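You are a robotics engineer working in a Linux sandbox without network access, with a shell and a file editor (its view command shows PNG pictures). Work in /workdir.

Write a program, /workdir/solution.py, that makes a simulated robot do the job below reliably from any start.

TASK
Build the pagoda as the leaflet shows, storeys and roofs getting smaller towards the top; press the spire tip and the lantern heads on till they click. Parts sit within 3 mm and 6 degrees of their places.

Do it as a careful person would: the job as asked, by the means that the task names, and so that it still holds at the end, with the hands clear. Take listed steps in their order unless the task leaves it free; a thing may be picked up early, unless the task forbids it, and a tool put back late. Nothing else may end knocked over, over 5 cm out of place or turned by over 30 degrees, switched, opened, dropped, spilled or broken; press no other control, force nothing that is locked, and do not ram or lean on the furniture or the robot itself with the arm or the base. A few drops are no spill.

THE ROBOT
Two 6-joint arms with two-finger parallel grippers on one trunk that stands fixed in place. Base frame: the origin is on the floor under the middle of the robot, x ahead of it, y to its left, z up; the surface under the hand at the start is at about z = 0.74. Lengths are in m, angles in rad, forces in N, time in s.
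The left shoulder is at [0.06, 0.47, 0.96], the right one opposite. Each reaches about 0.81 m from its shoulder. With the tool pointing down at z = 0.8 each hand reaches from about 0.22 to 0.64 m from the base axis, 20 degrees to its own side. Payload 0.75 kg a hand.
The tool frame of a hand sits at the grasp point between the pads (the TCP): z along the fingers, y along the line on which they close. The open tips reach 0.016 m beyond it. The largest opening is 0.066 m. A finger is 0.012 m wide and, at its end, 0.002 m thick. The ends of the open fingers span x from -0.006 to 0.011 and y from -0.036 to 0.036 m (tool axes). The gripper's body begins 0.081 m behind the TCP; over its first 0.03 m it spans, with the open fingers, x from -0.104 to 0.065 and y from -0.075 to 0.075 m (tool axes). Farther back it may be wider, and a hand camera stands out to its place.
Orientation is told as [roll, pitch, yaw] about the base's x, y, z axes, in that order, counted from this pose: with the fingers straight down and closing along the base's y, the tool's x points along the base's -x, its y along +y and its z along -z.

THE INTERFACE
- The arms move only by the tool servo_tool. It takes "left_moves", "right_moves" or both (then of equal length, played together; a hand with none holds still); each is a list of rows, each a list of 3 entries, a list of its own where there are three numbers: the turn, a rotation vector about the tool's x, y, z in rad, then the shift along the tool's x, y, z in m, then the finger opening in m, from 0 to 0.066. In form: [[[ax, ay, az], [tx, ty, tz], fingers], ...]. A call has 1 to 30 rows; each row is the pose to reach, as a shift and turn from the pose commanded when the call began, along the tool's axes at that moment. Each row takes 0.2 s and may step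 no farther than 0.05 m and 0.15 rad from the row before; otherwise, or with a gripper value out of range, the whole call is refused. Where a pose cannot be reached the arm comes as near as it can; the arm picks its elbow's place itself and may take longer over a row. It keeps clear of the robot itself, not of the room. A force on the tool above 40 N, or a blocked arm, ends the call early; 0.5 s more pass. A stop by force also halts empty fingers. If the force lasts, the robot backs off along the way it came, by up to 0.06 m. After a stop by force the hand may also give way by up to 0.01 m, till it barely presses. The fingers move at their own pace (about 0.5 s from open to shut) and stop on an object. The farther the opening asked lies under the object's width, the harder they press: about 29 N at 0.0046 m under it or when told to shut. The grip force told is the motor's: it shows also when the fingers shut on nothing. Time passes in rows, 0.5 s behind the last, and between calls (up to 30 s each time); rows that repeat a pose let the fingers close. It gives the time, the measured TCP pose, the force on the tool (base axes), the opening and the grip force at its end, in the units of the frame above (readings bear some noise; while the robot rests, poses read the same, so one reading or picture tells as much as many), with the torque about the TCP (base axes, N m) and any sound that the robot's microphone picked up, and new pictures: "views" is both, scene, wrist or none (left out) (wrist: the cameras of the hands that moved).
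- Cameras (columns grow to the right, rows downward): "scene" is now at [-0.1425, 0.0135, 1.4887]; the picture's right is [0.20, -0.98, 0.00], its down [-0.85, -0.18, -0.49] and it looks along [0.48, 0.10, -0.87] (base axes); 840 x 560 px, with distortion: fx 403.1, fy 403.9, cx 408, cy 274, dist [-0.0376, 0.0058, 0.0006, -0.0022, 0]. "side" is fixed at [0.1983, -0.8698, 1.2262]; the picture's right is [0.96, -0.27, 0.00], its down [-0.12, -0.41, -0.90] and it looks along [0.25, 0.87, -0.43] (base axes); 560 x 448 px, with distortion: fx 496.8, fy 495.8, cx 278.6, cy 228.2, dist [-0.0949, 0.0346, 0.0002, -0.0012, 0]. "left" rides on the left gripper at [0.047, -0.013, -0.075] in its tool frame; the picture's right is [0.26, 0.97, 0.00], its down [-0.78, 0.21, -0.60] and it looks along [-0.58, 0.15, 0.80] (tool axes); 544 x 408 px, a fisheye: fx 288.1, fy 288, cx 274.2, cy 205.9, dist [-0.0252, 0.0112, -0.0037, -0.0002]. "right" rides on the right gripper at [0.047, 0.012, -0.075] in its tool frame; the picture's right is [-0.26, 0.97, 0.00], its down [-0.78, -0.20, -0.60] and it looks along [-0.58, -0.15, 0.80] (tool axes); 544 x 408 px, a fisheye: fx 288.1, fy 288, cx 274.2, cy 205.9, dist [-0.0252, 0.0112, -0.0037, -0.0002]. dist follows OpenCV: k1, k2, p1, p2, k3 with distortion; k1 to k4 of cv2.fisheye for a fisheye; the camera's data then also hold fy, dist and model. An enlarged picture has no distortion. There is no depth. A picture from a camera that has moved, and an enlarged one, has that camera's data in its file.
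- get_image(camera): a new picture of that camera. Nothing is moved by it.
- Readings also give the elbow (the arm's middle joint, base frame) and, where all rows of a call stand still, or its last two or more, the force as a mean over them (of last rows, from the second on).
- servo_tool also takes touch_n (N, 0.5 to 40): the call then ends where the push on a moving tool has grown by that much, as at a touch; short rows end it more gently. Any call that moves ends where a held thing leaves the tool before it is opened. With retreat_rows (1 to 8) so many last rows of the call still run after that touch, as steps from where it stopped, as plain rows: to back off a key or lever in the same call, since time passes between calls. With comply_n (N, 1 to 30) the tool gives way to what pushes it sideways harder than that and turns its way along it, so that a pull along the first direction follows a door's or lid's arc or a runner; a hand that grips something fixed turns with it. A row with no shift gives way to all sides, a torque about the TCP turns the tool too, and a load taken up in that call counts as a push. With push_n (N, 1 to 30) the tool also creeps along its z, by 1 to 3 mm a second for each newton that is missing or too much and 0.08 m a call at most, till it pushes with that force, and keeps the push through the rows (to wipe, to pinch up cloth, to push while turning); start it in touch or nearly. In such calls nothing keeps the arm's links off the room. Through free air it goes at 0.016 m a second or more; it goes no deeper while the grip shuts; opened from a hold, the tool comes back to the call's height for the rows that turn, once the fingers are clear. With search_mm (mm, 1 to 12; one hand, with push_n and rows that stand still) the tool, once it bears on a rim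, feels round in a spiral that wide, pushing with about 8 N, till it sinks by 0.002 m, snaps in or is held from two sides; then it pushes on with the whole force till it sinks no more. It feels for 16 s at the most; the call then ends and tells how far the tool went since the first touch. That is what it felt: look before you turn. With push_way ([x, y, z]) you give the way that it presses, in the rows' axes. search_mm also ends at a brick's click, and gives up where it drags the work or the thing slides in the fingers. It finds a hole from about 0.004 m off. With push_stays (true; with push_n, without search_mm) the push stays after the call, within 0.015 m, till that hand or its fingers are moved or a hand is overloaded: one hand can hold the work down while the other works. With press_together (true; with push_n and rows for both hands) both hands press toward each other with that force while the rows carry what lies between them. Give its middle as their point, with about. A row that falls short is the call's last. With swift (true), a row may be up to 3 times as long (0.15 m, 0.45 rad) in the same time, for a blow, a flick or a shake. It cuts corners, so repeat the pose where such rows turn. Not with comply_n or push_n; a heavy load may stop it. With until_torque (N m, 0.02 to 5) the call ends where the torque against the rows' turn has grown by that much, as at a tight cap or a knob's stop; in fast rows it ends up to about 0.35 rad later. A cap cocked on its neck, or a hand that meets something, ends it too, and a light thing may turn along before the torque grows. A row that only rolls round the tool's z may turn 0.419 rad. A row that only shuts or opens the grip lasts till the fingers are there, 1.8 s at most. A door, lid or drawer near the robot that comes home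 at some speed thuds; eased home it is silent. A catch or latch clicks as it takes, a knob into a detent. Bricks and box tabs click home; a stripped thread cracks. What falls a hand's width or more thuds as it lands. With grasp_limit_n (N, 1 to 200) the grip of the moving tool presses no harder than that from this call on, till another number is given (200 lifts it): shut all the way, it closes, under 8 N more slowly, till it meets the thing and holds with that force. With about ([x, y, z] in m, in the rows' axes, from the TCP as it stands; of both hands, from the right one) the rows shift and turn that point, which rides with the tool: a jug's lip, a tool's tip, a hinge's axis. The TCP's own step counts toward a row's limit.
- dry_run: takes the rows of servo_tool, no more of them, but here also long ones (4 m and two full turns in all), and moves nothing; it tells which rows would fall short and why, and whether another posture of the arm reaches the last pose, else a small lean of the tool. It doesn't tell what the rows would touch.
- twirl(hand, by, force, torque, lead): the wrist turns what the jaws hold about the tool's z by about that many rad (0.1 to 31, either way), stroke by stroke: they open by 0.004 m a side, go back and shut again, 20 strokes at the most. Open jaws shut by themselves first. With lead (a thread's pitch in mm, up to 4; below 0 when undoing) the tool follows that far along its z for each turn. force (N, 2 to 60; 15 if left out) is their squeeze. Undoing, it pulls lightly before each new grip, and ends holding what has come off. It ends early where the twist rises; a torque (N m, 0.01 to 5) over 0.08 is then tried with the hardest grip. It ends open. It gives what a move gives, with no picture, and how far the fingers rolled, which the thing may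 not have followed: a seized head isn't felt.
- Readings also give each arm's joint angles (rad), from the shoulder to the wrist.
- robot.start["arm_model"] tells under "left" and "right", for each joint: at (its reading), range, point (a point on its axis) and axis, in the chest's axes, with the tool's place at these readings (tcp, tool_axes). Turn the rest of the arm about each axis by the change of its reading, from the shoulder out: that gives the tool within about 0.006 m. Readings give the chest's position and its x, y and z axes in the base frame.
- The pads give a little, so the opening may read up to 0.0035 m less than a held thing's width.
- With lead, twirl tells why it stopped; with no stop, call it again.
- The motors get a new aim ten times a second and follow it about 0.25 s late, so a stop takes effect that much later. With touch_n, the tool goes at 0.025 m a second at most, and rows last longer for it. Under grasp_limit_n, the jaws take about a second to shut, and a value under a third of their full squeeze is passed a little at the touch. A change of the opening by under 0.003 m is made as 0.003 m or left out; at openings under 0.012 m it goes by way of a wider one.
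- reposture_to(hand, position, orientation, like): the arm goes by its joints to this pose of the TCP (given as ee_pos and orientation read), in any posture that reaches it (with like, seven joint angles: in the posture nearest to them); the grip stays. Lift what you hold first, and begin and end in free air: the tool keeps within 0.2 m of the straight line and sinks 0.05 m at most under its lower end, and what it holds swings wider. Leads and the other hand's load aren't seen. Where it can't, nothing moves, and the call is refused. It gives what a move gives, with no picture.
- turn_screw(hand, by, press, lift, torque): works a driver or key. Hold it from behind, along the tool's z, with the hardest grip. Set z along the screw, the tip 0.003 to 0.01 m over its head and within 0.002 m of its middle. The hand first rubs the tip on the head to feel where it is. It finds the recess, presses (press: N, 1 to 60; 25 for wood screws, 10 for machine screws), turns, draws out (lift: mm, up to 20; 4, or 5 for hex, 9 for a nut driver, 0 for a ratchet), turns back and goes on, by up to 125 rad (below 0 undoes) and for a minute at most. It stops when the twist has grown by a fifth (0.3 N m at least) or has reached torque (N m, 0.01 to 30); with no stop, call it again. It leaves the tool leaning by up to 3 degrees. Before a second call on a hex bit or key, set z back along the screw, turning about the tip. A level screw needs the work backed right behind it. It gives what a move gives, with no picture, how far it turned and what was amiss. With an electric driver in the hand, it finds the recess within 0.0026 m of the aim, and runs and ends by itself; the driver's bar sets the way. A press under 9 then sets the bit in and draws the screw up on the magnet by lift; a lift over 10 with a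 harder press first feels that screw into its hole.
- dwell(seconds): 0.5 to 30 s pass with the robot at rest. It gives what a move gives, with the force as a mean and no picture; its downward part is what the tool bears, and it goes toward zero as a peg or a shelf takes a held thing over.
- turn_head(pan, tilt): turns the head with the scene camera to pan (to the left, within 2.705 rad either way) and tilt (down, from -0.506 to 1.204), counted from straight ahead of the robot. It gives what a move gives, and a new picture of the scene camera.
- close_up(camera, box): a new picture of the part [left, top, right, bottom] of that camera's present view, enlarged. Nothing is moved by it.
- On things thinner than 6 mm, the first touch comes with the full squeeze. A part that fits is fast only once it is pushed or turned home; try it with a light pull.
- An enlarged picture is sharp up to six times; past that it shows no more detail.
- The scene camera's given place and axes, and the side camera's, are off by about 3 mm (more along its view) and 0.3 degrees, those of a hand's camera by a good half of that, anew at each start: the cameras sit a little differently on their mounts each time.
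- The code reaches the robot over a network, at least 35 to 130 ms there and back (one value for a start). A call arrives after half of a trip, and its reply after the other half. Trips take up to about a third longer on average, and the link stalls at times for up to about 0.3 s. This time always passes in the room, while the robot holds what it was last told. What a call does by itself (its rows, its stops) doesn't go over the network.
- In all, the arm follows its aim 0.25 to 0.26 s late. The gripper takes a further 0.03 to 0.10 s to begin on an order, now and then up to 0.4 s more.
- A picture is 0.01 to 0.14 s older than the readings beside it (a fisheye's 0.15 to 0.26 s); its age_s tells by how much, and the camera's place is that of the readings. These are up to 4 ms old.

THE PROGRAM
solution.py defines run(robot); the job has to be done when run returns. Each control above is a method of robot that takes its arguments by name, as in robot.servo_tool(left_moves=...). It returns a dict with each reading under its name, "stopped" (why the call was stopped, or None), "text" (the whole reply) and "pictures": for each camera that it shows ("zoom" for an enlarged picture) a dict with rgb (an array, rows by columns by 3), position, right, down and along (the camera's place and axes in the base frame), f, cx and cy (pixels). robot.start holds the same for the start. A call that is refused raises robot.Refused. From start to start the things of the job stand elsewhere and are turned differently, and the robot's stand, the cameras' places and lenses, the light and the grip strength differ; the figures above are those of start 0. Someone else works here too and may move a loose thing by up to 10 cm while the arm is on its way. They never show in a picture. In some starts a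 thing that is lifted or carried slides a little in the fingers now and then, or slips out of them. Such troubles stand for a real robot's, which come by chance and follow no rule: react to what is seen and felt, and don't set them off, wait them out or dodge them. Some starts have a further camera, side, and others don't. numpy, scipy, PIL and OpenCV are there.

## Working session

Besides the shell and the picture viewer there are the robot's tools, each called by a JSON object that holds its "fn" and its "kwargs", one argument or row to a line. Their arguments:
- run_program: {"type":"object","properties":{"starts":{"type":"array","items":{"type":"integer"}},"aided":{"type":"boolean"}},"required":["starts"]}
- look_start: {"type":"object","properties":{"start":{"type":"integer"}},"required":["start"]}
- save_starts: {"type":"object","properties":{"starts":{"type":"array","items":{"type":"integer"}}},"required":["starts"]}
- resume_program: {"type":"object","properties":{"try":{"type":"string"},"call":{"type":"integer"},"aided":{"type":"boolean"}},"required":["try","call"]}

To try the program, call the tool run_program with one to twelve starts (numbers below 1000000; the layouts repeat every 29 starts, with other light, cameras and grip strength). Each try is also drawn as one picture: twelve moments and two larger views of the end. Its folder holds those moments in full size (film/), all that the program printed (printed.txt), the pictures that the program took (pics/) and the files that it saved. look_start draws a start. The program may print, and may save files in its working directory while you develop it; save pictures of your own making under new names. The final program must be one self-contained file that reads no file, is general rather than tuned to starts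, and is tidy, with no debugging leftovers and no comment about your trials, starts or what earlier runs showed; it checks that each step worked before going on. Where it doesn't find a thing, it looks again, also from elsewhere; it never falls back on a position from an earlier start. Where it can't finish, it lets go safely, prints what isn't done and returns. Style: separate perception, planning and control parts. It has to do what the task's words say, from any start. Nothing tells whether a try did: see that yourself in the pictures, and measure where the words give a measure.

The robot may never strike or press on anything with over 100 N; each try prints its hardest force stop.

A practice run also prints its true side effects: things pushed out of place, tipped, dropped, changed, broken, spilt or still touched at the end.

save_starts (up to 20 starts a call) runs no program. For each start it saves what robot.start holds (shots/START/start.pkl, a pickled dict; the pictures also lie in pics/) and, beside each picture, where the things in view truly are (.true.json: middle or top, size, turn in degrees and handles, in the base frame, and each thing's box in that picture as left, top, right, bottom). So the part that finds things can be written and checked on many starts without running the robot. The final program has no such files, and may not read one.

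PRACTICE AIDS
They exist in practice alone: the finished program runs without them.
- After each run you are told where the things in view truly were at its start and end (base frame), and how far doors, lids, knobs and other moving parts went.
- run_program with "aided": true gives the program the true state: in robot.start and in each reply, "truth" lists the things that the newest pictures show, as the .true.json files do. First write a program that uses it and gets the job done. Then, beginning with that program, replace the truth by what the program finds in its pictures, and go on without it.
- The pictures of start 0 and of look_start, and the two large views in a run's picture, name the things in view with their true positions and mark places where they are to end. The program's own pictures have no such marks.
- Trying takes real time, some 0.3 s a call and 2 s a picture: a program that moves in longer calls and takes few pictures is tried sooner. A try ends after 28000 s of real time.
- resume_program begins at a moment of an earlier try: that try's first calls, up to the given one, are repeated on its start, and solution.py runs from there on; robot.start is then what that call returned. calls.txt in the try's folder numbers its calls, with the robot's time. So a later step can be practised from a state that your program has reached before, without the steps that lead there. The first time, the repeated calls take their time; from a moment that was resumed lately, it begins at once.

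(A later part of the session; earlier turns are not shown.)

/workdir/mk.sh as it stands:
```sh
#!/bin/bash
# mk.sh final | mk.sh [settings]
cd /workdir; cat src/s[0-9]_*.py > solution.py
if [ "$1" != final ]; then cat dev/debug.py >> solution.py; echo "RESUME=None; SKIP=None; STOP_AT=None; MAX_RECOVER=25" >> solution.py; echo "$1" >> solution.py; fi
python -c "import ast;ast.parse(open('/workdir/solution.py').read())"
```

```bash
cd /workdir && cat src/s3_world.py
```

```text
FIXTURES = ("leaflet", "roof tray", "parts tray")
# Things are searched for in this order, each group among what the groups before it leave unexplained.
SEARCH_ORDER = (("base",), ("leaflet",), ("roof tray", "parts tray"), tuple(f"roof {n}" for n in range(1, 6)),
                tuple(f"storey {n}" for n in range(1, 6)), ("spire", "ring 1", "ring 2", "ring 3", "tip"),
                ("stairs", "head 1", "head 2", "post 1", "post 2"))
WORK_AREA = np.array([[0.15, -0.8], [1.0, 1.1]])
SHARP = 1.5 / MM  # pixels per metre from which small parts show well
JOINT_ERROR = np.diag((np.array([0.7, 0.7, 0.9, 1.5, 2.0, 4.5]) * DEG) ** 2)
TOOL_ERROR = spread(1.2, 1.2, 1.2, 0.3, 0.3, 0.3)
PINCH, FINGERTIPS = np.array([[3.6, 0, 11], [3.6, 0, 15.5]]) * MM
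PIN_INSIDE = 3.5 * MM  # how far a pin reaches into a part that holds on it but hasn't clicked
FOREARM_SHAPE = Shape().solid(rectangle(90, 90, -30), rectangle(90, 90, 330))


def kind_of(name):
    return KINDS.get(name) or KINDS[name.rsplit(" ", 1)[0]]


class World:
    """What is known of the arms, the cameras and the things on the table, and how pictures change it."""

    def __init__(self, cameras):
        self.belief = Belief()
        self.things, self.seated, self.table = set(), set(), WORK_AREA
        self.mirages, self.failed_holds = [], []
        self.opening, self.hands, self.last_seen_from = {}, {}, {}
        self.belief.put("scene", None, np.eye(4), spread(3, 3, 4, 0.3, 0.3, 0.3))
        for side, (tool, camera) in cameras.items():
            self.belief.put(f"{side} arm", None, tool, JOINT_ERROR)
            self.belief.put(f"{side} hand", f"{side} arm", np.eye(4), TOOL_ERROR)
            self.belief.put(side, f"{side} hand", invert(tool) @ camera, spread(1.2, 1.2, 2, 0.15, 0.15, 0.15))
            self.last_seen_from[side] = tool
        self.pose = self.belief.pose

    def read_arm(self, side, q, opening):
        self.belief.read_joints(side, q)
        if abs(opening - self.opening.get(side, -1)) > 0.2 * MM:
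            self.opening[side], self.hands[side] = opening, hand_shape(opening)

    def joints(self, side):
        return inverse(side, self.pose(f"{side} hand"))

    def age_arms(self):
        """What is known of a hand's error holds only near the posture it was learnt in."""
        for side in SIDES:
            tool = forward(side, self.belief.readings[side])
            way = untwist(invert(self.last_seen_from[side]) @ tool)
            distance = norm(way[:3]) + 0.1 * norm(way[3:])
            if distance > 0.3 * MM:
                self.belief.fade(f"{side} hand", np.exp(-(distance / 0.25) ** 2 / 2 - 0.003), TOOL_ERROR)
                self.last_seen_from[side] = tool

    def held(self, side):
        return next((name for name in self.things if self.belief.parent[name] == f"{side} hand"), None)

    def mounted(self, name):
        return name in self.things and self.belief.parent[name] == "base"

    def loose(self, name):
        return name in self.things and self.belief.parent[name] is None

    def dismiss(self, name):
        """A close look hasn't shown a thing, so what the head camera sees at that place may be a mirage."""
        self.things.remove(name)
        self.mirages.append((kind_of(name), spot(self.pose(name), kind_of(name).shape.centre)))

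    def grasp(self, side, name, grip):
        """The fingers have closed on a part: it is now between their middles and square to them."""
        hand = f"{side} hand"
        self.belief.attach(name, hand)
        off = untwist(invert(grip @ shift(*PINCH)) @ invert(self.belief.local[name]) @ shift(*PINCH))
        centred = invert(grip @ shift(*PINCH) @ twist(off * [1, 0, 1, 0, 1, 0]) @ shift(*-PINCH))
        self.belief.loosen(name, self.in_hand(name, 0.3, 3, 0.3, 3, 1, 3))
        self.belief.constrain(hand, name, centred, self.in_hand(name, 30, 0.25, 30, 0.7, 30, 0.5))

    def in_hand(self, name, *deviations):
        """Covariance of a held part from deviations in the tool's axes, about the fingertips."""
        carry = adjoint(invert(self.belief.local[name]) @ shift(*PINCH))
        return carry @ spread(*deviations) @ carry.T

    def on_floor(self, name, *deviations):
        """Covariance of a part from deviations in the base's axes."""
        carry = adjoint(invert(self.pose(name)) @ shift(*self.pose(name)[:3, 3]))
        return carry @ spread(*deviations) @ carry.T

    def rest_on_floor(self, name):
        """A part that was let go has sunk into its nearest rest."""
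        pose, kind = self.pose(name), kind_of(name)
        rest = max(kind.rests, key=lambda each: ((each @ kind.turns)[:, 2, :3] @ pose[2, :3]).max())
        if abs(rest[2, 2]) < 0.9:
            pose = pose @ spin(2, np.arctan2(pose[2, 1], pose[2, 0]) - np.arctan2(rest[2, 1], rest[2, 0]))
        self.belief.put(name, None, self.grounded(kind, pose, rest), kind.looseness(rest, 8))

    def grounded(self, kind, pose, rest):
        """The pose near this one in which a thing has this rest on the floor."""
        footing = pose @ invert(rest)
        height = self.floor(footing[None, :2, 3])[0] if kind.shape.radius < 0.1 else TABLE
        return shift(*footing[:2, 3], height) @ spin(2, np.arctan2(footing[1, 0], footing[0, 0])) @ rest

    def seat(self, name, support, pose):
        """A part stands in its seat, which is at this pose, and may lean within its play."""
        seat, play = invert(self.pose(support)) @ pose, kind_of(name).play
        self.belief.put(name, "base", invert(self.pose("base")) @ pose, spread(5, 5, 5, 8, 8, 5))
        self.belief.constrain(support, name, seat, spread(0.3, 0.3, 0.4, play, play, 1))
        self.belief.loosen("base", spread(0.3, 0.3, 0, 0, 0, 0.2))
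        self.seated.add(name)

    def relocate_base(self, view):
        """Searches for a base that was moved; what stands on it has gone along."""
        carried = {name for name in self.things if self.mounted(name)}
        self.things -= carried | {"base"}
        self.detect(view, ["base"])
        self.things |= carried | {"base"}

    def floor(self, places):
        """Height of the table, a tray or the base at places (x, y)."""
        points = np.c_[places, np.zeros(len(places))]
        height = np.full(len(places), TABLE)
        for name, half, y, z in (("roof tray", (170, 135), 0, 6), ("parts tray", (160, 130), 0, 6),
                                 ("base", (83, 88), 0, 14), ("base", (42, 42), 25, 30)):
            if name in self.things:
                local = apply(invert(self.pose(name)), points + TABLE * UP)[:, :2] / MM - [0, y]
                height[(abs(local) < half).all(1)] = TABLE + z * MM
        return height

    def screens(self, view, point, radius, skip=()):
        """The shapes that may hide a ball given in the camera's axes, with their poses and margins."""
        to_camera = invert(self.pose(view.camera))
        found = [(kind_of(name).shape, to_camera @ self.pose(name), -0.8 * MM)
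                 for name in sorted(self.things) if name not in skip]
        for side in SIDES:
            own = side == view.camera
            found.append((self.hands[side], to_camera @ self.pose(f"{side} hand"), (0.5 if own else 2.5) * MM))
            found += [] if own else [(FOREARM_SHAPE, to_camera @ frame, 0.0)
                                     for frame in links(side, self.joints(side))[1:3]]
        near = []
        for shape, pose, grow in found:
            centre = spot(pose, shape.centre)
            along = np.clip(centre @ point / (point @ point), 0, 1)
            if norm(centre - along * point) < shape.radius + radius:
                near.append((shape, pose, grow))
        return near

    @contextlib.contextmanager
    def imagining(self, side, tool):
        """For a moment, believes the hand to be elsewhere."""
        real = self.belief.local[f"{side} arm"]
        self.belief.local[f"{side} arm"] = tool @ invert(self.belief.local[f"{side} hand"])
        yield
        self.belief.local[f"{side} arm"] = real

    @contextlib.contextmanager
    def without(self, names):
        """For a moment, believes these things to be gone."""
        real = self.things
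        self.things = real - set(names)
        yield
        self.things = real

    def outline(self, view, name):
        shape, pose = kind_of(name).shape, invert(self.pose(view.camera)) @ self.pose(name)
        return Outline(view, shape, pose, self.screens(view, spot(pose, shape.centre), shape.radius, [name]))

    def calibrate(self, view):
        """Finds where a hand's camera sits, from the open fingers in its picture."""
        side = view.camera
        pose, jacobian = self.belief.relative(side, f"{side} hand")
        cov = jacobian @ self.belief.cov @ jacobian.T + spread(0.15, 0.15, 0.15, 0.03, 0.03, 0.03)
        match = best_match(view, self.hands[side], pose, cov, [])
        if match and match.support > 0.25:
            self.belief.absorb(jacobian, cov, untwist(invert(pose) @ match.pose), match.information)

    def match(self, view, name, doubt=0.0):
        """Looks for a thing near where it is believed to be; doubt widens the search.

        The thinner a thing is, the less its size in the picture is trusted to tell its distance.
        """
        shape = kind_of(name).shape
        pose, jacobian = self.belief.relative(view.camera, name)
        cov = (jacobian @ self.belief.cov @ jacobian.T + spread(0.12, 0.12, 0.12, 0.1, 0.1, 0.1) + doubt
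               + in_depth(shape, pose, 0.08 * norm(pose[:3, 3]) / shape.corners[:, 0].max()))
        screens = self.screens(view, spot(pose, shape.centre), shape.radius, [name])
        return best_match(view, shape, pose, cov, screens), pose, jacobian, cov

    def doubt(self, name):
        """Which node has moved if a thing was nudged or has slid in the fingers, and the covariance of that."""
        node = "base" if name in self.seated else name
        parent, wobble = self.belief.parent[node], min(kind_of(node).wobble, 0.5)
        if parent is None:
            return node, self.on_floor(node, 4, 4, 0.3, wobble, wobble, 5)
        if parent == "base":
            return node, self.on_floor(node, 3, 3, 2, 6, 6, 2)
        return node, self.in_hand(node, 3, 0.5, 3, 2, 8, 1)

    def observe(self, view, name, least=None, doubtful=False):
        """Updates the belief from one thing in a picture. Returns the match, or None if it isn't convincing.

        A doubtful thing is also looked for farther off; only a clear fit may move the base that way.
        """
        self.age_arms()
        least = least or kind_of(name).faintest
        match, pose, jacobian, cov = self.match(view, name)
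        if doubtful:
            node, doubt = self.doubt(name)
            carry = jacobian[:, self.belief.slot[node]]
            wider = self.match(view, name, carry @ doubt @ carry.T)
            found, needed = wider[0], max(least, match.support + 0.08 if match else 0)
            if found and found.support > needed and (node != "base" or found.count > 40 and found.support > 0.55):
                self.belief.loosen(node, doubt)
                match, pose, jacobian, cov = wider
        if match is None or match.support < least or match.surprise > 60:
            return None
        self.belief.absorb(jacobian, cov, untwist(invert(pose) @ match.pose), match.information)
        return match

    def update(self, view, doubtful=()):
        """Observes the things that a picture should show. Returns those it shows, and those plainly missing.

        A false fit of the first thing would spoil all others, so a poor outcome is tried anew with another first.
        """
        self.age_arms()
        outlines = {name: self.outline(view, name) for name in sorted(self.things)}
        weights = {name: len(outline) * min(outline.scale.mean() / SHARP, 1) ** 3
                   for name, outline in outlines.items() if len(outline) >= 12}
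        names, best = sorted(weights, key=lambda name: -weights[name]), (-np.inf, self.belief.saved(), {})
        for first in names[:4]:
            before = self.belief.saved()
            matches = {name: self.observe(view, name, doubtful=name in doubtful)
                       for name in dict.fromkeys([first, *names])}
            quality = sum(weights[name] * match.support for name, match in matches.items() if match)
            if quality > 1.02 * best[0]:
                best = quality, self.belief.saved(), matches
            self.belief.restore(before)
            if quality > 0.7 * sum(weights.values()):
                break
        self.belief.restore(best[1])
        seen = {name for name, match in best[2].items() if match}
        return seen, {name for name in set(names) - seen if outlines[name].scale.mean() > 0.75 * SHARP
                      and len(outlines[name]) > max(25, 0.6 * outlines[name].total)}

    def suppose(self, view, name, pose, pin):
        """Tries whether a thing that has gone stands on the base at about this pose, or leans on its pin."""
        self.belief.put(name, "base", invert(self.pose("base")) @ pose, spread(2, 2, 3, 5, 5, 3))
        if self.observe(view, name, 0.6):
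            self.things.add(name)
        if pin is not None:
            self.reconsider(view, name, pin)
        return name in self.things

    def reconsider(self, view, name, pin=None):
        """Tries whether a thing lies quite differently, about its middle or on a pin; tells if that fits better."""
        kind, parent, now = kind_of(name), self.belief.parent[name], self.match(view, name)[0]
        with self.without([name]):
            if pin is None:
                match = self.tumbled(view, kind, spot(self.pose(name), kind.shape.centre), loose=parent is None)
            else:
                match = self.tumbled(view, kind, pin, PIN_INSIDE * UP, loose=False)
            if match is None or match.visible < 0.5 or match.support < 0.55:
                return False
            if parent is None and self.overlaps(kind, self.pose(view.camera) @ match.pose):
                return False
        if now and name in self.things and (match.support < now.support + 0.1 or match.evidence < 1.15 * now.evidence):
            return False
        self.enter(view, name, parent, self.pose(view.camera) @ match.pose, kind.about_middle(3, 4))
        return True

    def enter(self, view, name, parent, pose, cov):
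        """Takes in a thing that a picture shows at about this pose."""
        kind = kind_of(name)
        if name.startswith("storey") and upside_down(view, kind.width, invert(self.pose(view.camera)) @ pose):
            flip = shift(*2 * kind.shape.centre) @ UPSIDE_DOWN
            pose, cov = pose @ flip, adjoint(flip) @ cov @ adjoint(flip).T
        self.belief.put(name, parent, invert(self.pose(parent)) @ pose, cov)
        self.things.add(name)
        self.observe(view, name, 0.2)

    def floor_grid(self, view, step, height=0.0):
        """A grid of places over the table, where the picture shows them, and whether it does."""
        places = np.stack(np.meshgrid(*[np.arange(a, b, step) for a, b in self.table.T]), -1)
        points = np.c_[places.reshape(-1, 2), self.floor(places.reshape(-1, 2)) + height]
        seen = apply(invert(self.pose(view.camera)), points).reshape(*places.shape[:2], 3)
        return places, view.pixels(seen), view.shows(seen)

    def find_table(self, view):
        """The table is the largest patch of the colour that prevails in front of the robot."""
        places, pixels, shown = self.floor_grid(view, 0.005)
        hues, light = lookup(view.hues(), pixels), lookup(view.rgb, pixels).mean(-1)
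        near = shown & (abs(places - [0.5, 0.15]) < [0.18, 0.55]).all(-1) & (light > 40)
        samples = hues[near][::20]
        wood = samples[(norm(samples[:, None] - samples, axis=-1) < 0.09).sum(1).argmax()]
        alike = shown & (norm(hues - wood, axis=-1) < 0.16)
        alike &= light > 0.55 * np.median(light[alike])
        labels = cv2.connectedComponents(cv2.morphologyEx(alike.astype(np.uint8), cv2.MORPH_OPEN, np.ones((3, 3))))[1]
        top = labels == np.bincount(labels[labels > 0]).argmax()
        xs, ys = places[0, top.sum(0) > 0.1 * top.sum(0).max(), 0], places[top.sum(1) > 0.1 * top.sum(1).max(), 0, 1]
        self.table = np.array([[xs.min(), ys.min()], [xs.max(), ys.max()]])

    def colour_cast(self, view, hues, free):
        """How the hues of this picture differ from the nominal ones, judged by the bare table and trays."""
        places, pixels, shown = self.floor_grid(view, 0.01)
        shown &= lookup(free, pixels) > 0
        if (unclipped := shown & ~lookup(view.clipped(), pixels).any(-1)).sum() > 0.15 * shown.sum():
            shown = unclipped
        raised = self.floor(places[shown]) > TABLE
        casts = lookup(hues, pixels)[shown] - np.where(raised[:, None], HUES["tray"][:2], HUES["wood"][:2])
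        casts = casts[::1 + len(casts) // 600]
        agreeing = norm(casts[:, None] - casts, axis=-1) < 0.07
        return casts[agreeing[agreeing.sum(1).argmax()]].mean(0) if len(casts) else np.zeros(2)

    def colour_seeds(self, view, kind, like, free, count):
        """Places on the floor where the picture has a patch of the kind's colour that nothing known explains."""
        radius = kind.shape.radius
        height = spot(kind.rests[0], kind.shape.centre)[2]
        places, pixels, shown = self.floor_grid(view, np.clip(radius / 5, 0.003, 0.02), height)
        if not shown.any():
            return []
        distance = np.median(norm(np.c_[places[shown], np.full(shown.sum(), TABLE)] - self.pose(view.camera)[:3, 3],
                                  axis=1))
        width = 0.4 * radius * view.focal[0] / distance
        shrink = max(1.0, width / 4)
        small = cv2.resize(np.dstack([like, free]), None, fx=1 / shrink, fy=1 / shrink, interpolation=cv2.INTER_AREA)
        near, around = (lookup(cv2.GaussianBlur(small, (0, 0), k * width / shrink), pixels / shrink) for k in (1, 3))
        score = shown * (near[..., 0] - (radius < 0.04) * near[..., 1] * around[..., 0] / (around[..., 1] + 0.01))
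        return peaks(places[score > 0.03], score[score > 0.03], 0.75 * radius, count)

    def edge_seeds(self, view, kind, rests, free, count):
        """Places on the floor where the picture has unexplained edges like those the kind would have there."""
        to_camera, height = invert(self.pose(view.camera)), self.pose(view.camera)[2, 3] - TABLE
        places, pixels, shown = self.floor_grid(view, 0.002, spot(kind.rests[0], kind.shape.centre)[2])
        width = 1 + int(0.8 * kind.shape.radius * view.focal[0] / height)
        busy = lookup(cv2.blur(norm(view.grain(0), axis=2) * free, (width, width)) * free, pixels)[shown]
        busiest = np.argsort(-busy)[:min(30000, len(busy) // 3)]
        places, pixels = places[shown][busiest], pixels[shown][busiest]
        blocks, scores = places // (0.13 * height) @ [1, 1000], np.zeros(len(places))
        for block in np.unique(blocks):
            members = np.nonzero(blocks == block)[0]
            middle = members[norm(places[members] - places[members].mean(0), axis=1).argmin()]
            footing = to_camera @ shift(*places[middle], self.floor(places[None, middle])[0])
            for attitude in np.vstack([kind.headings(rest) @ rest for rest in rests]):
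                outline = Outline(view, kind.shape, footing @ attitude, [])
                if len(outline) >= 10:
                    moved = outline.pixels + (pixels[members] - pixels[middle])[:, None]
                    support = outline.support(view, moved, 1.2 * MM * outline.scale.mean()) * lookup(free, moved)
                    scores[members] = np.maximum(scores[members], support.mean(1))
        return peaks(places[scores > 0.05], scores[scores > 0.05], 0.75 * kind.shape.radius, count)

    def resting_fits(self, view, kind, seeds, rests, draws):
        """Fits of a kind that rests on the floor at its seeds, as (match, pose, covariance)."""
        shape, to_camera, found = kind.shape, invert(self.pose(view.camera)), []
        for place in seeds:
            footing = self.grounded(kind, shift(*place), np.eye(4))
            screens = self.screens(view, spot(to_camera @ footing, shape.centre), 1.5 * shape.radius)
            tries = []
            for rest in rests:
                cov = kind.looseness(rest, 0.24 * shape.radius / MM)
                for yaw in kind.headings(rest)[:1 if kind is KINDS["leaflet"] else None]:
                    tries += [(score, pose, blur, rest, cov) for score, pose, blur in
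                              guesses(view, shape, to_camera @ footing @ yaw @ rest, cov, screens, 2, draws)]
            for _, pose, blur, rest, cov in sorted(tries, key=lambda entry: -entry[0])[:5]:
                if match := refine(view, shape, pose, pose, cov, screens, blur):
                    found.append((match, self.grounded(kind, invert(to_camera) @ match.pose, rest),
                                  kind.looseness(rest, 8)))
        return found

    def tumbled(self, view, kind, point, pivot=None, loose=True):
        """The best fit of a kind that has its pivot, or else its middle, near a point; None if there is none.

        A loose thing may be tilted any way and rests on something; any other only leans.
        """
        shape, size = kind.shape, kind.shape.radius / MM
        pivot, slide = (shape.centre, 0.16 * size) if pivot is None else (pivot, 1.3)
        place = invert(self.pose(view.camera)) @ shift(*point)
        screens = self.screens(view, place[:3, 3], 1.5 * shape.radius + norm(pivot - shape.centre))
        tries = [guess for attitude in kind.tumbles(kind.steepest if loose else 54) for guess in guesses(
            view, shape, place @ attitude @ shift(*-pivot), kind.about_middle(slide, 5), screens, 1,
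            300 if loose else 800)]
        matches = [best_match(view, shape, pose, kind.about_middle(slide / 2, 6), screens, 2)
                   for _, pose, _ in sorted(tries, key=lambda entry: -entry[0])[:16]]
        match = max(filter(None, matches), key=lambda each: each.merit, default=None)
        if match and loose:
            cov = kind.about_middle(1, 2)
            sized = refine(view, shape, match.pose, match.pose, cov + in_depth(shape, match.pose, size / 2), screens, 2)
            return best_match(view, shape, self.settled(view, shape, (sized or match).pose), cov, screens, 2)
        return match

    def settled(self, view, shape, pose):
        """A pose in a camera's axes, slid along the line of sight to where the shape rests on something."""
        ray, slides = spot(pose, shape.centre), np.arange(-0.05, 0.05, 0.001)
        poses = np.array([shift(*slide * ray / norm(ray)) @ pose for slide in slides])
        points = apply(self.pose(view.camera) @ poses, np.vstack([shape.corners, shape.points[::3]]))
        gap = np.min([points[..., 2] - TABLE] + [kind_of(name).shape.distance(apply(invert(self.pose(name)), points))
                                                 for name in self.things], axis=(0, 2))
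        return poses[np.argmin(abs(gap) + 0.1 * abs(slides))]

    def unexplained(self, view, names):
        """The pixels over the table that neither these things nor the hands fill."""
        mask = np.zeros(view.size[::-1], np.float32)

        def fill(points, value):
            points = points[view.shows(points, -view.size.max())]
            if len(points) > 2:
                cv2.fillConvexPoly(mask, cv2.convexHull(view.pixels(points).astype(np.int32)), value)

        places = self.floor_grid(view, 0.01)[0].reshape(-1, 2)
        fill(apply(invert(self.pose(view.camera)), np.c_[places, np.full(len(places), TABLE)]), 1)
        shapes = [(kind_of(name).shape, name) for name in names] + [(self.hands[s], f"{s} hand") for s in SIDES]
        for shape, node in shapes:
            for corners in shape.pieces:
                fill(apply(self.belief.relative(view.camera, node)[0], corners), 0)
        return mask

    def overlaps(self, kind, pose):
        """Whether a thing at this pose would stand inside another. Only slim things fit into the trays' holders."""
        core = apply(pose, kind.shape.centre + 0.7 * (kind.shape.corners - kind.shape.centre))
        core = np.vstack([core, core.mean(0)])
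        for name in self.things:
            local = apply(invert(self.pose(name)), core)
            if not name.endswith("tray"):
                if kind_of(name).shape.distance(local).min() < -(1.5 + 2.5 * kind.wobble * (name == "base")) * MM:
                    return True
            elif "tray" in kind.colours:
                if norm(local[-1, :2]) < 0.2:
                    return True
            elif name == "parts tray":
                if any(norm(local[-1, :2] / MM - [x, y]) < radius + 0.3 * kind.width / MM and kind.width / MM > 2 * bore
                       for x, y, radius, bore, _ in HOLDERS):
                    return True
        return False

    def credit(self, view, kind, pose):
        """How far a find is trusted: less for each mirage, most so at its place; not if tiny in a hand's picture."""
        centre = spot(pose, kind.shape.centre)
        here = [norm(place - centre) < 0.012 for other, place in self.mirages if other is kind]
        if view.camera == "scene":
            return 0.85 ** sum(here) * 0.92 ** min(len(here), 3)
        return 0.85 ** sum(here) * (kind.shape.radius / norm(centre - self.pose(view.camera)[:3, 3]) > 0.06)

    def candidates(self, view, kind, like, free, effort, count):
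        """Places where a picture may show a thing of a kind, as (score, pose, covariance)."""
        shape, rests = kind.shape, kind.rests if effort == 2 else kind.rests[:kind.usual]
        core = shape.centre + 0.7 * (shape.outline(np.array([1.0, 0, 0]))[0] - shape.centre)

        def score(match):
            colour = lookup(like, view.pixels(apply(match.pose, core))[None]).mean()
            return match.merit * min(1.0, 0.3 + 2 * colour) * (match.visible > 0.4)

        seeds = self.colour_seeds(view, kind, like, free, count)
        if shape.radius < 0.03 and (effort or kind is KINDS["post"]):
            seeds += self.edge_seeds(view, kind, rests, free, count // 2)
        found = [(score(match), pose, cov) for match, pose, cov in
                 self.resting_fits(view, kind, seeds, rests, 3000 if effort == 1 else 1000)]
        if effort == 2 and found and kind.grips is not None:
            middles = [spot(self.grounded(kind, shift(*place), rests[0]), shape.centre) for place in seeds[:2]]
            middles += peaks(np.array([spot(pose, shape.centre) for _, pose, _ in found]),
                             np.array([entry[0] for entry in found]), shape.radius, 3)
            for match in filter(None, (self.tumbled(view, kind, middle) for middle in middles)):
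                found.append((0.85 * score(match), self.pose(view.camera) @ match.pose, kind.about_middle(3, 4)))
        return found

    def detect_group(self, view, hues, missing, effort):
        """Enters the best fits for the missing things of one group; tells whether there was any."""
        free = self.unexplained(view, [name for name in self.things if not name.endswith("tray")
                                       and (name != "base" or effort < 2)])
        balanced, found, before = hues - self.colour_cast(view, hues, free).astype(np.float32), [], len(self.things)
        for kind in dict.fromkeys(map(kind_of, missing)):
            like = likeness(balanced, view.clipped(), kind.colours, 1.5 if effort else 1.0) * free
            count = (3 if kind.shape.radius > 0.1 else 8 + len(missing)) * (2 if effort else 1)
            found += [(*entry, kind) for entry in self.candidates(view, kind, like, free, effort, count)]
        least = (0.6, 0.55, 0.45)[effort]
        found = [(score * self.credit(view, kind, pose), pose, cov, kind) for score, pose, cov, kind in found]
        for score, pose, cov, kind in sorted(found, key=lambda entry: -entry[0]):
            name = next((name for name in missing if kind_of(name) is kind and name not in self.things), None)
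            if name and score > least and not self.overlaps(kind, pose):
                self.enter(view, name, None, pose, cov)
                if score < 0.7 and kind.grips is not None:
                    self.reconsider(view, name)
                least = max(least, 0.7 * score)
        return len(self.things) > before

    def detect(self, view, wanted):
        """Searches a picture for things. Effort 1 takes colours less strictly; effort 2 also tries all attitudes."""
        hues = view.hues()
        for effort, group in itertools.product(range(3), SEARCH_ORDER):
            while missing := [name for name in group if name in wanted and name not in self.things]:
                if not self.detect_group(view, hues, missing, effort):
                    break
```

```bash
cd /workdir && ./mk.sh "" && cat dev/common.py && ls runs/034_start29 | head -30; (time python dev/sim.py 034_start29:13 034_start31:13 034_start32:13 034_start34:13) 2>&1 | tail
```

```text
import pickle,sys,time,glob,os
for f in sorted(glob.glob('/workdir/src/s[0-9]_*.py')): exec(compile(open(f).read(),f,'exec'))
np.set_printoptions(precision=3,suppress=True,linewidth=180)
def readpose(r,h):
    M=shift(*r[h+'_ee_pos']); M[:3,:3]=Rotation.from_euler('xyz',r[h+'_orientation']).as_matrix(); return M@TOOL_DOWN
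def parked_world(s):
    st=pickle.load(open(f'/workdir/shots/{s%29}/start.pkl','rb'))
    w=World({h:(readpose(st,h),given_pose(st['pictures'][h])) for h in SIDES}); w.scores={}
    for h,sg in (('left',1),('right',-1)):
        w.read_arm(h,inverse(h,shift(.1,.78*sg,1.1)@spin(2,1.45*sg)@TOOL_DOWN),.066)
    return w
def overlay(w,view,names=None,scale=1,label=True,gamma=1):
    im=cv2.resize((255*(view.rgb.clip(0,255)/255)**gamma).astype(np.uint8),None,fx=scale,fy=scale,interpolation=cv2.INTER_CUBIC)
    for n in (names or sorted(w.things)):
        sh=kind_of(n).shape; M=w.belief.relative(view.camera,n)[0]
        o=Outline(view,sh,M,w.screens(view,spot(M,sh.centre),sh.radius,[n]))
        for p in (o.pixels+.5)*scale-.5: cv2.circle(im,tuple(int(x*16) for x in p),14,(0,255,255),-1,cv2.LINE_AA,4)
        if label and len(o): cv2.putText(im,n,tuple(int(x*scale) for x in o.pixels.min(0)),0,.5,(255,255,255),1,cv2.LINE_AA)
    return im
def load_survey(s):
    d=pickle.load(open(f'../runs/010_start{s}/survey.pkl','rb')); w=parked_world(s)
    w.belief.__dict__,w.things=pickle.load(open(f'w{s}.pkl','rb'))
    return d,w,View('scene',mosaic(d['tiles']))
def crop(w,v,name=None,point=None,half=50,scale=4,names=None,dots=True):
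    p=v.pixels(spot(w.belief.relative(v.camera,name)[0],kind_of(name).shape.centre) if point is None else spot(invert(w.pose(v.camera)),np.array(point)))
    x,y=(p-half).astype(int); A=np.array([[scale,0,-scale*x+(scale-1)/2],[0,scale,-scale*y+(scale-1)/2]],float)
    im=cv2.warpAffine(v.rgb.clip(0,255).astype(np.uint8),A,(2*half*scale,)*2,flags=cv2.INTER_CUBIC)
    for n in (names or ([name] if name else sorted(w.things))) if dots else ():
        sh=kind_of(n).shape; M=w.belief.relative(v.camera,n)[0]
        o=Outline(v,sh,M,w.screens(v,spot(M,sh.centre),sh.radius,[n]))
        for q in o.pixels@A[:,:2]+A[:,2]: cv2.circle(im,tuple(int(x*16) for x in q),20,(0,255,255),-1,cv2.LINE_AA,4)
    return im
def save(ims,cols,name='x'):
    h=max(i.shape[0] for i in ims); wd=max(i.shape[1] for i in ims)
    ims=[np.pad(i,((0,h-i.shape[0]),(0,wd-i.shape[1]),(0,0))) for i in ims]; ims+=[ims[0]*0]*(-len(ims)%cols)
    cv2.imwrite(f'/workdir/pics/{name}.png',np.vstack([np.hstack(ims[i:i+cols]) for i in range(0,len(ims),cols)])[:,:,::-1])
TN={'pagoda base':'base','stone stairs':'stairs','spire':'spire','spire ring':'ring'}
for i,o in enumerate('first second third fourth fifth'.split()): TN[o+' storey']=f'storey {i+1}'; TN[o+' roof']=f'roof {i+1}'
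def errors(w,truth):
    out={}
    for t in truth:
        n=TN.get(t['name'])
        if n is None: continue
        c=[m for m in w.things if m==n or (n=='ring' and m.startswith('ring'))]
        if not c: continue
        e=[(spot(w.pose(m),kind_of(m).shape.centre)-t['centre'])*1e3 for m in c]; k=int(np.argmin(norm(e,axis=1))); M=w.pose(c[k]); f=kind_of(c[k]).folds
        out[c[k]]=np.r_[e[k],0 if f==ROUND else (np.degrees(np.arctan2(M[1,0],M[0,0]))-t['yaw']+180/f)%(360/f)-180/f]
    return out
def load_look(run,k,when='post'):
    d=pickle.load(open(f'/workdir/runs/{run}/look{k}.pkl','rb'))
    w=parked_world(0); w.belief.__dict__,w.things,w.table,op,w.last_seen_from=d[when]; w.seated=d.get('seated',set())
    for h in SIDES: w.opening[h]=op[h]; w.hands[h]=hand_shape(op[h])
    v=View.__new__(View); v.__dict__=d['view']; v.rgb=cv2.imdecode(v.rgb,1).astype(np.float32); v.image=cv2.GaussianBlur(np.sqrt(v.rgb+10),(0,0),.7)
    v.glare=(cv2.GaussianBlur(v.rgb.min(2),(0,0),2)>240).astype(np.uint8)
    return w,v,d
log.txt
printed.txt
solution.py
Traceback (most recent call last):
  File "/workdir/dev/sim.py", line 36, in <module>
    run,n=a.split(':'); print(int(run.split('start')[1])%29,'; '.join(sim(load_state(run,n))),flush=True)
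                                                                          ~~~~~~~~~~^^^^^^^
  File "<string>", line 4, in load_state
FileNotFoundError: [Errno 2] No such file or directory: '/workdir/runs/034_start29/state13.pkl'

real	0m0.605s
user	0m0.723s
sys	0m0.065s
```

```bash
cd /workdir && for d in runs/03*; do s=$(ls $d | grep '^state' | sed 's/state//;s/.pkl//' | sort -n | head -1); n=${d##*start}; echo -n "$(basename $d):$s($((n%29))) "; done; echo; cat dev/debug.py; df -h /workdir | tail -1; ls dev
```

```text
030_start0:12(0) 030_start10:13(10) 030_start11:13(11) 030_start13:12(13) 030_start4:13(4) 030_start6:13(6) 030_start7:13(7) 030_start9:13(9) 031_start0:12(0) 031_start1:12(1) 031_start12:13(12) 031_start13:12(13) 031_start15:13(15) 031_start3:13(3) 031_start4:13(4) 031_start8:13(8) 032_start4:1195(4) 033_start4:1195(4) 034_start29:(0) 034_start31:(2) 034_start32:(3) 034_start34:(5) 034_start42:(13) 034_start43:(14) 034_start45:(16) 034_start46:13(17) 034_start47:13(18) 034_start48:13(19) 034_start49:(20) 034_start57:(28) 035_start60:13(2) 035_start63:13(5) 035_start72:13(14) 035_start74:13(16) 035_start78:13(20) 035_start80:13(22) 035_start86:13(28) 036_start100:12(13) 036_start101:13(14) 036_start106:13(19) 036_start108:13(21) 036_start110:13(23) 036_start111:13(24) 036_start113:13(26) 037_start102:13(15) 037_start105:13(18) 037_start130:13(14) 037_start87:13(0) 037_start90:13(3) 037_start97:13(10) 037_start99:13(12) 038_start145:12(0) 038_start150:13(5) 038_start155:13(10) 038_start160:13(15) 038_start164:13(19) 038_start168:12(23) 038_start172:13(27) 039_start0:(0) 


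# ---------------- dev hooks ----------------
import pickle, time, os, traceback, copy
np.seterr(all='ignore'); np.set_printoptions(precision=2,suppress=True,linewidth=200)
LOG=open('log.txt','w'); T0=time.time(); N=[0]; LOOK=[0]; TRUTH=[None]; CALLS=[]; MATCH={}; NOBS=[0]
def log(*a):
    LOG.write(f'[{N[0]:4d} {time.time()-T0:5.0f}] '+' '.join(str(x) for x in a)+'\n'); LOG.flush()
_print=print
def print(*a): log('PRINT',*a); _print(*a)
def wrap(cls,name):
    def deco(f):
        old=getattr(cls,name); setattr(cls,name,lambda self,*a,**k:f(old,self,*a,**k))
    return deco
TN={'pagoda base':'base','stone stairs':'stairs','spire':'spire','spire ring':'ring'}
for i,o in enumerate('first second third fourth fifth'.split()): TN[o+' storey']=f'storey {i+1}'; TN[o+' roof']=f'roof {i+1}'
@wrap(Rig,'call')
def _(old,s,control,**k):
    N[0]+=1; t=time.time(); r=old(s,control,**k)
    if r.get('truth'): TRUTH[0]=r['truth']
    if control in('servo_tool','reposture_to'):
        side=k.get('hand') or ('left' if 'left_moves' in k else 'right')
        CALLS.append(dict(n=N[0],side=side,rows=len(k.get(side+'_moves',[])),q=s.world.belief.readings[side].copy(),F=r[side+'_ft_force'],Fm=r.get(side+'_mean force'),w=r[side+'_grip_width'],t=r['time'],dt=time.time()-t))
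        s.reply=r
    extra=[l for l in r['text'].split('\n') if not l.strip().startswith(('time','left_','right_','chest','head pan','left joints','right joints','truth','stops so far')) and len(l)<400 and control in('servo_tool','reposture_to') and l.strip()]
    if r['stopped'] or extra: log('REPLY',r['stopped'],extra)
    return r
@wrap(Arm,'send')
def _(old,s,*a,**k):
    try: old(s,*a,**k)
    finally: CALLS[-1].update(aim=s.aim.copy(),back=s.backwards.copy())
@wrap(Arm,'set_aim')
def _(old,s,*a,**k):
    try: old(s,*a,**k)
    finally: CALLS[-1].update(aim=s.aim.copy(),back=s.backwards.copy())
def overlay(w,view,scale):
    im=cv2.resize(view.rgb.clip(0,255).astype(np.uint8),None,fx=scale,fy=scale,interpolation=cv2.INTER_CUBIC)
    for n in sorted(w.things):
        for p in (w.outline(view,n).pixels+.5)*scale-.5: cv2.circle(im,tuple(int(x*16) for x in p),14,(0,255,255) if MATCH.get(n) else (255,0,255),-1,cv2.LINE_AA,4)
    return im
@wrap(World,'observe')
def _(old,s,view,name,*a,**k):
    NOBS[0]+=1
    before=s.belief.relative(view.camera,name)[0]; m=old(s,view,name,*a,**k); MATCH[name]=m
    if m: m.moved=norm(spot(m.pose,kind_of(name).shape.centre)-spot(before,kind_of(name).shape.centre))*1e3
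    return m
def snapshot(w): return copy.deepcopy((w.belief.__dict__,w.things,w.table,w.opening,w.last_seen_from))
@wrap(World,'update')
def _(old,s,view,*a,**k):
    MATCH.clear(); NOBS[0]=0; LOOK[0]+=1; pre=snapshot(s); t=time.process_time(); r=old(s,view,*a,**k)
    log(f'  look{LOOK[0]} {view.camera} f{view.focal[0]:.0f} {time.process_time()-t:.1f}s x{NOBS[0]//max(1,len(MATCH))}:',', '.join(f'{n} {m.support:.2f}/{m.count}/{m.moved:.1f}/s{m.surprise:.0f}' if m else n+' NO' for n,m in MATCH.items()),'MISSING' if r[1] else '',r[1] or '')
    v=copy.copy(view); v._grain={}; v.image=v.glare=None; v.rgb=cv2.imencode('.png',view.rgb.clip(0,255).round().astype(np.uint8))[1]
    pickle.dump(dict(view=v.__dict__,pre=pre,post=snapshot(s),truth=TRUTH[0],n=N[0],args=(a,k),seated=set(s.seated)),open(f'look{LOOK[0]}.pkl','wb'))
    return r
def truth_error(w,name):
    c=spot(w.pose(name),kind_of(name).shape.centre); ts=[t for t in TRUTH[0] or () if TN.get(t['name'])==(name if not name.startswith('ring') else 'ring')]
    if not ts: return None
    t=min(ts,key=lambda t:norm(c-t['centre'])); M=w.pose(name); f=kind_of(name).folds
    return short(np.r_[(c-t['centre'])*1e3,0 if f==ROUND else (np.degrees(np.arctan2(M[1,0],M[0,0]))-t['yaw']+180/f)%(360/f)-180/f]),t['tilt']
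def desc(h):
    T=h.pose@h.grip; return f'{h.side} {(T[:3,3]*1e3).round()} lean{np.degrees(np.arccos(np.clip(-T[2,2],-1,1))):.0f} o{h.opening*1e3:.0f} q{inverse(h.side,T)}'
def dump_state(s):
    pickle.dump((snapshot(s.world),{h:(a.aim,a.grip,a.lags,a.backwards) for h,a in s.arms.items()},{c:dict(v.__dict__,rgb=None,image=None,glare=None,_grain={}) for c,v in s.rig.views.items()},(s.failures,s.rig.clicked,s.waiting,s.world.seated,s.tried)),open(f'state{N[0]}.pkl','wb'))
@wrap(Builder,'press_home')
def _(old,s,step):
    log('PRESS',step.part); dump_state(s); old(s,step)
@wrap(Builder,'straighten')
def _(old,s,step,hold):
    log('STRAIGHTEN',step.part,desc(hold)); dump_state(s); old(s,step,hold)
@wrap(Builder,'push_on')
def _(old,s,arm,step,*a):
    r=old(s,arm,step,*a); log('  push_on',r>.003,'pin in part',short(spot(invert(s.world.pose(step.part)),mouth(s.world,step))*1e3),'tilt %.0f'%np.degrees(s.misfit(step)[2])); return r
@wrap(Builder,'search')
def _(old,s,step):
    log('SEARCH',step.part); dump_state(s); old(s,step)
_way_out=way_out
def way_out(w,side):
    r=_way_out(w,side)
    if len(r)>1: log('  WAY OUT',*[short((x-w.pose(side+' hand'))[:3,3]*1e3,0) for x in r])
    return r
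@wrap(Builder,'judge')
def _(old,s,step):
    log('  seat',step.part,short(untwist(invert(seat_pose(s.world,step))@s.world.pose(step.part))[:3]*1e3),'tilt %.1f'%np.degrees(np.arccos(min(1,s.world.pose(step.part)[2,2]))),'truth err',truth_error(s.world,step.part))
    old(s,step)
for nm in ('pick','put_down','mount'):
    def f(old,s,x,hold,*a,nm=nm):
        name=getattr(x,'part',x); log(nm.upper(),name,desc(hold),*['skew %.0f'%(v/DEG) for v in a if v]); dump_state(s)
        old(s,x,hold,*a)
    wrap(Builder,nm)(f)
U=np.array([1e3]*3+[1/DEG]*3)
def short(v,d=1): return '['+' '.join(f'{x:.{d}f}' for x in v)+']'
@wrap(Arm,'approach')
def _(old,s,goal,point,*a):
    tr=[]; st=s.step
    def step(*a): st(*a); tr.append(s.error(goal,point)*U)
    s.step=step
    try: old(s,goal,point,*a)
    finally: del s.step; log('  approach up',*[short(t[:3]) for t in tr if abs(t[2])<4.5],'n',len(tr),'tilt',short(tr[-1][3:]) if tr else '')
@wrap(Arm,'lower')
def _(old,s,goal,point,*a,**k):
    tr=[]; st=s.set_aim
    def step(*a): st(*a); tr.append(short(s.error(goal,point)[:3]*1e3)+str(round(s.rig.reply[s.side+'_ft_force'][2])))
    s.set_aim=step
    try: h=old(s,goal,point,*a,**k)
    finally: del s.set_aim; log('  lower',*tr,'tilt',short((s.error(goal,point)*U)[3:]))
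    return h
@wrap(World,'grasp')
def _(old,s,side,name,grip):
    g=s.pose(name)@grip; T=s.pose(side+' hand'); log('  grasp w%.1f'%((s.opening[side]-kind_of(name).width)*1e3),short(untwist(invert(g@shift(*PINCH))@T@shift(*PINCH))*U)); old(s,side,name,grip)
@wrap(Arm,'press')
def _(old,s,goal,point,*b):
    tr=[]; st=s.set_aim
    def send(*a,**k): st(*a,**k); tr.append(short(-s.error(goal,point)[:3]*1e3)+str(round(s.force))+'*'*(s.rig.task in s.rig.clicked)+('w%.0f'%(s.world.opening[s.side]*1e3) if not s.world.held(s.side) else ''))
    s.set_aim=send
    try: old(s,goal,point,*b)
    finally: del s.set_aim; log('  press y%.0f x%.0f'%tuple(np.degrees(np.arcsin(s.tool[2,:2]))),short(s.reading,2),*tr)
@wrap(World,'reconsider')
def _(old,s,view,name,*a):
    before=s.pose(name); t=time.process_time(); r=old(s,view,name,*a)
    if r: log('  RECONSIDERED',name,view.camera,short(spot(s.pose(name),kind_of(name).shape.centre)*1e3,0),'tilt %.0f -> %.0f'%tuple(np.degrees(np.arccos(np.clip([before[2,2],s.pose(name)[2,2]],-1,1)))),'%.2f'%(MATCH[name].support if MATCH.get(name) else 0))
    return r
@wrap(World,'enter')
def _(old,s,view,name,*a):
    old(s,view,name,*a); m=MATCH.get(name)
    if N[0]>13 or not m or m.support<.65 or (s.pose(name)[2,2]<.99 and name!='tip'): log('  ENTER',name,view.camera,short(spot(s.pose(name),kind_of(name).shape.centre)*1e3,0),'tilt %.0f'%np.degrees(np.arccos(np.clip(s.pose(name)[2,2],-1,1))),'%.2f'%(m.support if m else 0))
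@wrap(Builder,'survey')
def _(old,s,*a,**k):
    t=time.process_time(); old(s,*a,**k); log('SURVEY missing',[n for n in EVERYTHING if n not in s.world.things],f'{time.process_time()-t:.0f}s')
RECOVERS=[0]
@wrap(Builder,'recover')
def _(old,s,*a,**k):
    RECOVERS[0]+=1; log('RECOVER'); dump_state(s)
    if RECOVERS[0]>MAX_RECOVER: raise SystemError('too many recoveries')
    old(s,*a,**k)
def restore(b,path):
    snap,arms,views,*more=pickle.load(open(path,'rb')); w=b.world
    if more: b.failures,b.rig.clicked,b.waiting,w.seated,b.tried=(*more[0],set())[:5]; b.failures=Counter(b.failures)
    w.belief.__dict__,w.things,w.table,op,w.last_seen_from=snap
    b.rig.take(b.rig.robot.start)
    for h,a in b.arms.items(): a.aim,a.grip,a.lags,a.backwards=arms[h]
    for c,d in views.items(): v=View.__new__(View); v.__dict__=d; v.glare=np.zeros((4,4),np.uint8); b.rig.views[c]=v
def run(robot):
    try:
        global RESUME
        if isinstance(RESUME,list):
            RESUME=min(RESUME,key=lambda p:sum(norm(pickle.load(open(p,'rb'))[0][0]['readings'][h]-inverse(h,read_pose(robot.start,h))) for h in SIDES)); log('RESUME',RESUME)
        if RESUME: robot.start['pictures']=pickle.load(open('/workdir/shots/0/start.pkl','rb'))['pictures']
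        b=Builder(robot)
        if RESUME: restore(b,RESUME); b.begin=lambda:None; N[0]=int(RESUME.split('state')[-1][:-4])
        if SKIP: b.steps=[x for x in b.steps if not x.part.startswith(SKIP)]
        if STOP_AT: b.steps=b.steps[:[s.part for s in b.steps].index(STOP_AT)+1]
        globals().get('SETUP',lambda b:0)(b)
        b.build(); b.finish()
    except BaseException: print(traceback.format_exc()[-900:])
    pickle.dump(CALLS,open('calls.pkl','wb')); print(f'calls {N[0]} looks {LOOK[0]} real {time.time()-T0:.0f}s cpu {time.process_time():.0f}s')
/dev/vda        252G   17G   65G  21% /
a1.pkl
a1.py
a10.py
a11.py
a2.py
a3.py
a4.py
a4_0.pkl
a4_1.pkl
a5.py
a6.pkl
a6.py
a7.py
a8.py
a9.pkl
a9.py
at.py
att.py
c1.py
c10.py
c11.py
c12.py
c13.py
c14.py
c15.py
c2.py
c3.py
c4.py
c5.py
c6.py
c7.py
c8.py
c9.py
cl.py
closeups.pkl
common.py
d1.py
d2.py
d3.py
d4.py
d5.py
debug.py
door.py
drift.py
e1.py
e2.py
e3.py
e4.py
e5.py
e6.py
ed.py
endv.py
f2.py
fit.py
fr.py
hd.py
headtags.pkl
hs.py
inj1.py
inj2.py
lag.pkl
lg.sh
lib0.py
lk.py
lk2.py
m1.py
m10.py
m11.py
m12.py
m7.py
m8.py
m9.py
mem.py
ng.py
ng2.py
ng3.py
o1.txt
old_s5.py
old_s6.py
pr.py
probe_body.py
pv.py
reach.py
rfit.py
rfit2.py
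rfit3.py
rfit4.py
rg.py
rp.py
rp2.py
rp3.py
shapes.py
sim.py
simp.py
sup.py
t1.py
t2.py
t3.py
t4.py
t5.py
t6.py
t7.py
tipfit.py
tipposes.pkl
tp.py
vis.py
w1.pkl
w12.pkl
w14.pkl
w24.pkl
w26.pkl
w28.pkl
w3.pkl
w5.pkl
w8.pkl
w9.pkl
x1.py
x2.py
x3.py
x4.py
x5.py
x6.py
x7.py
x8.py
x9.py
```

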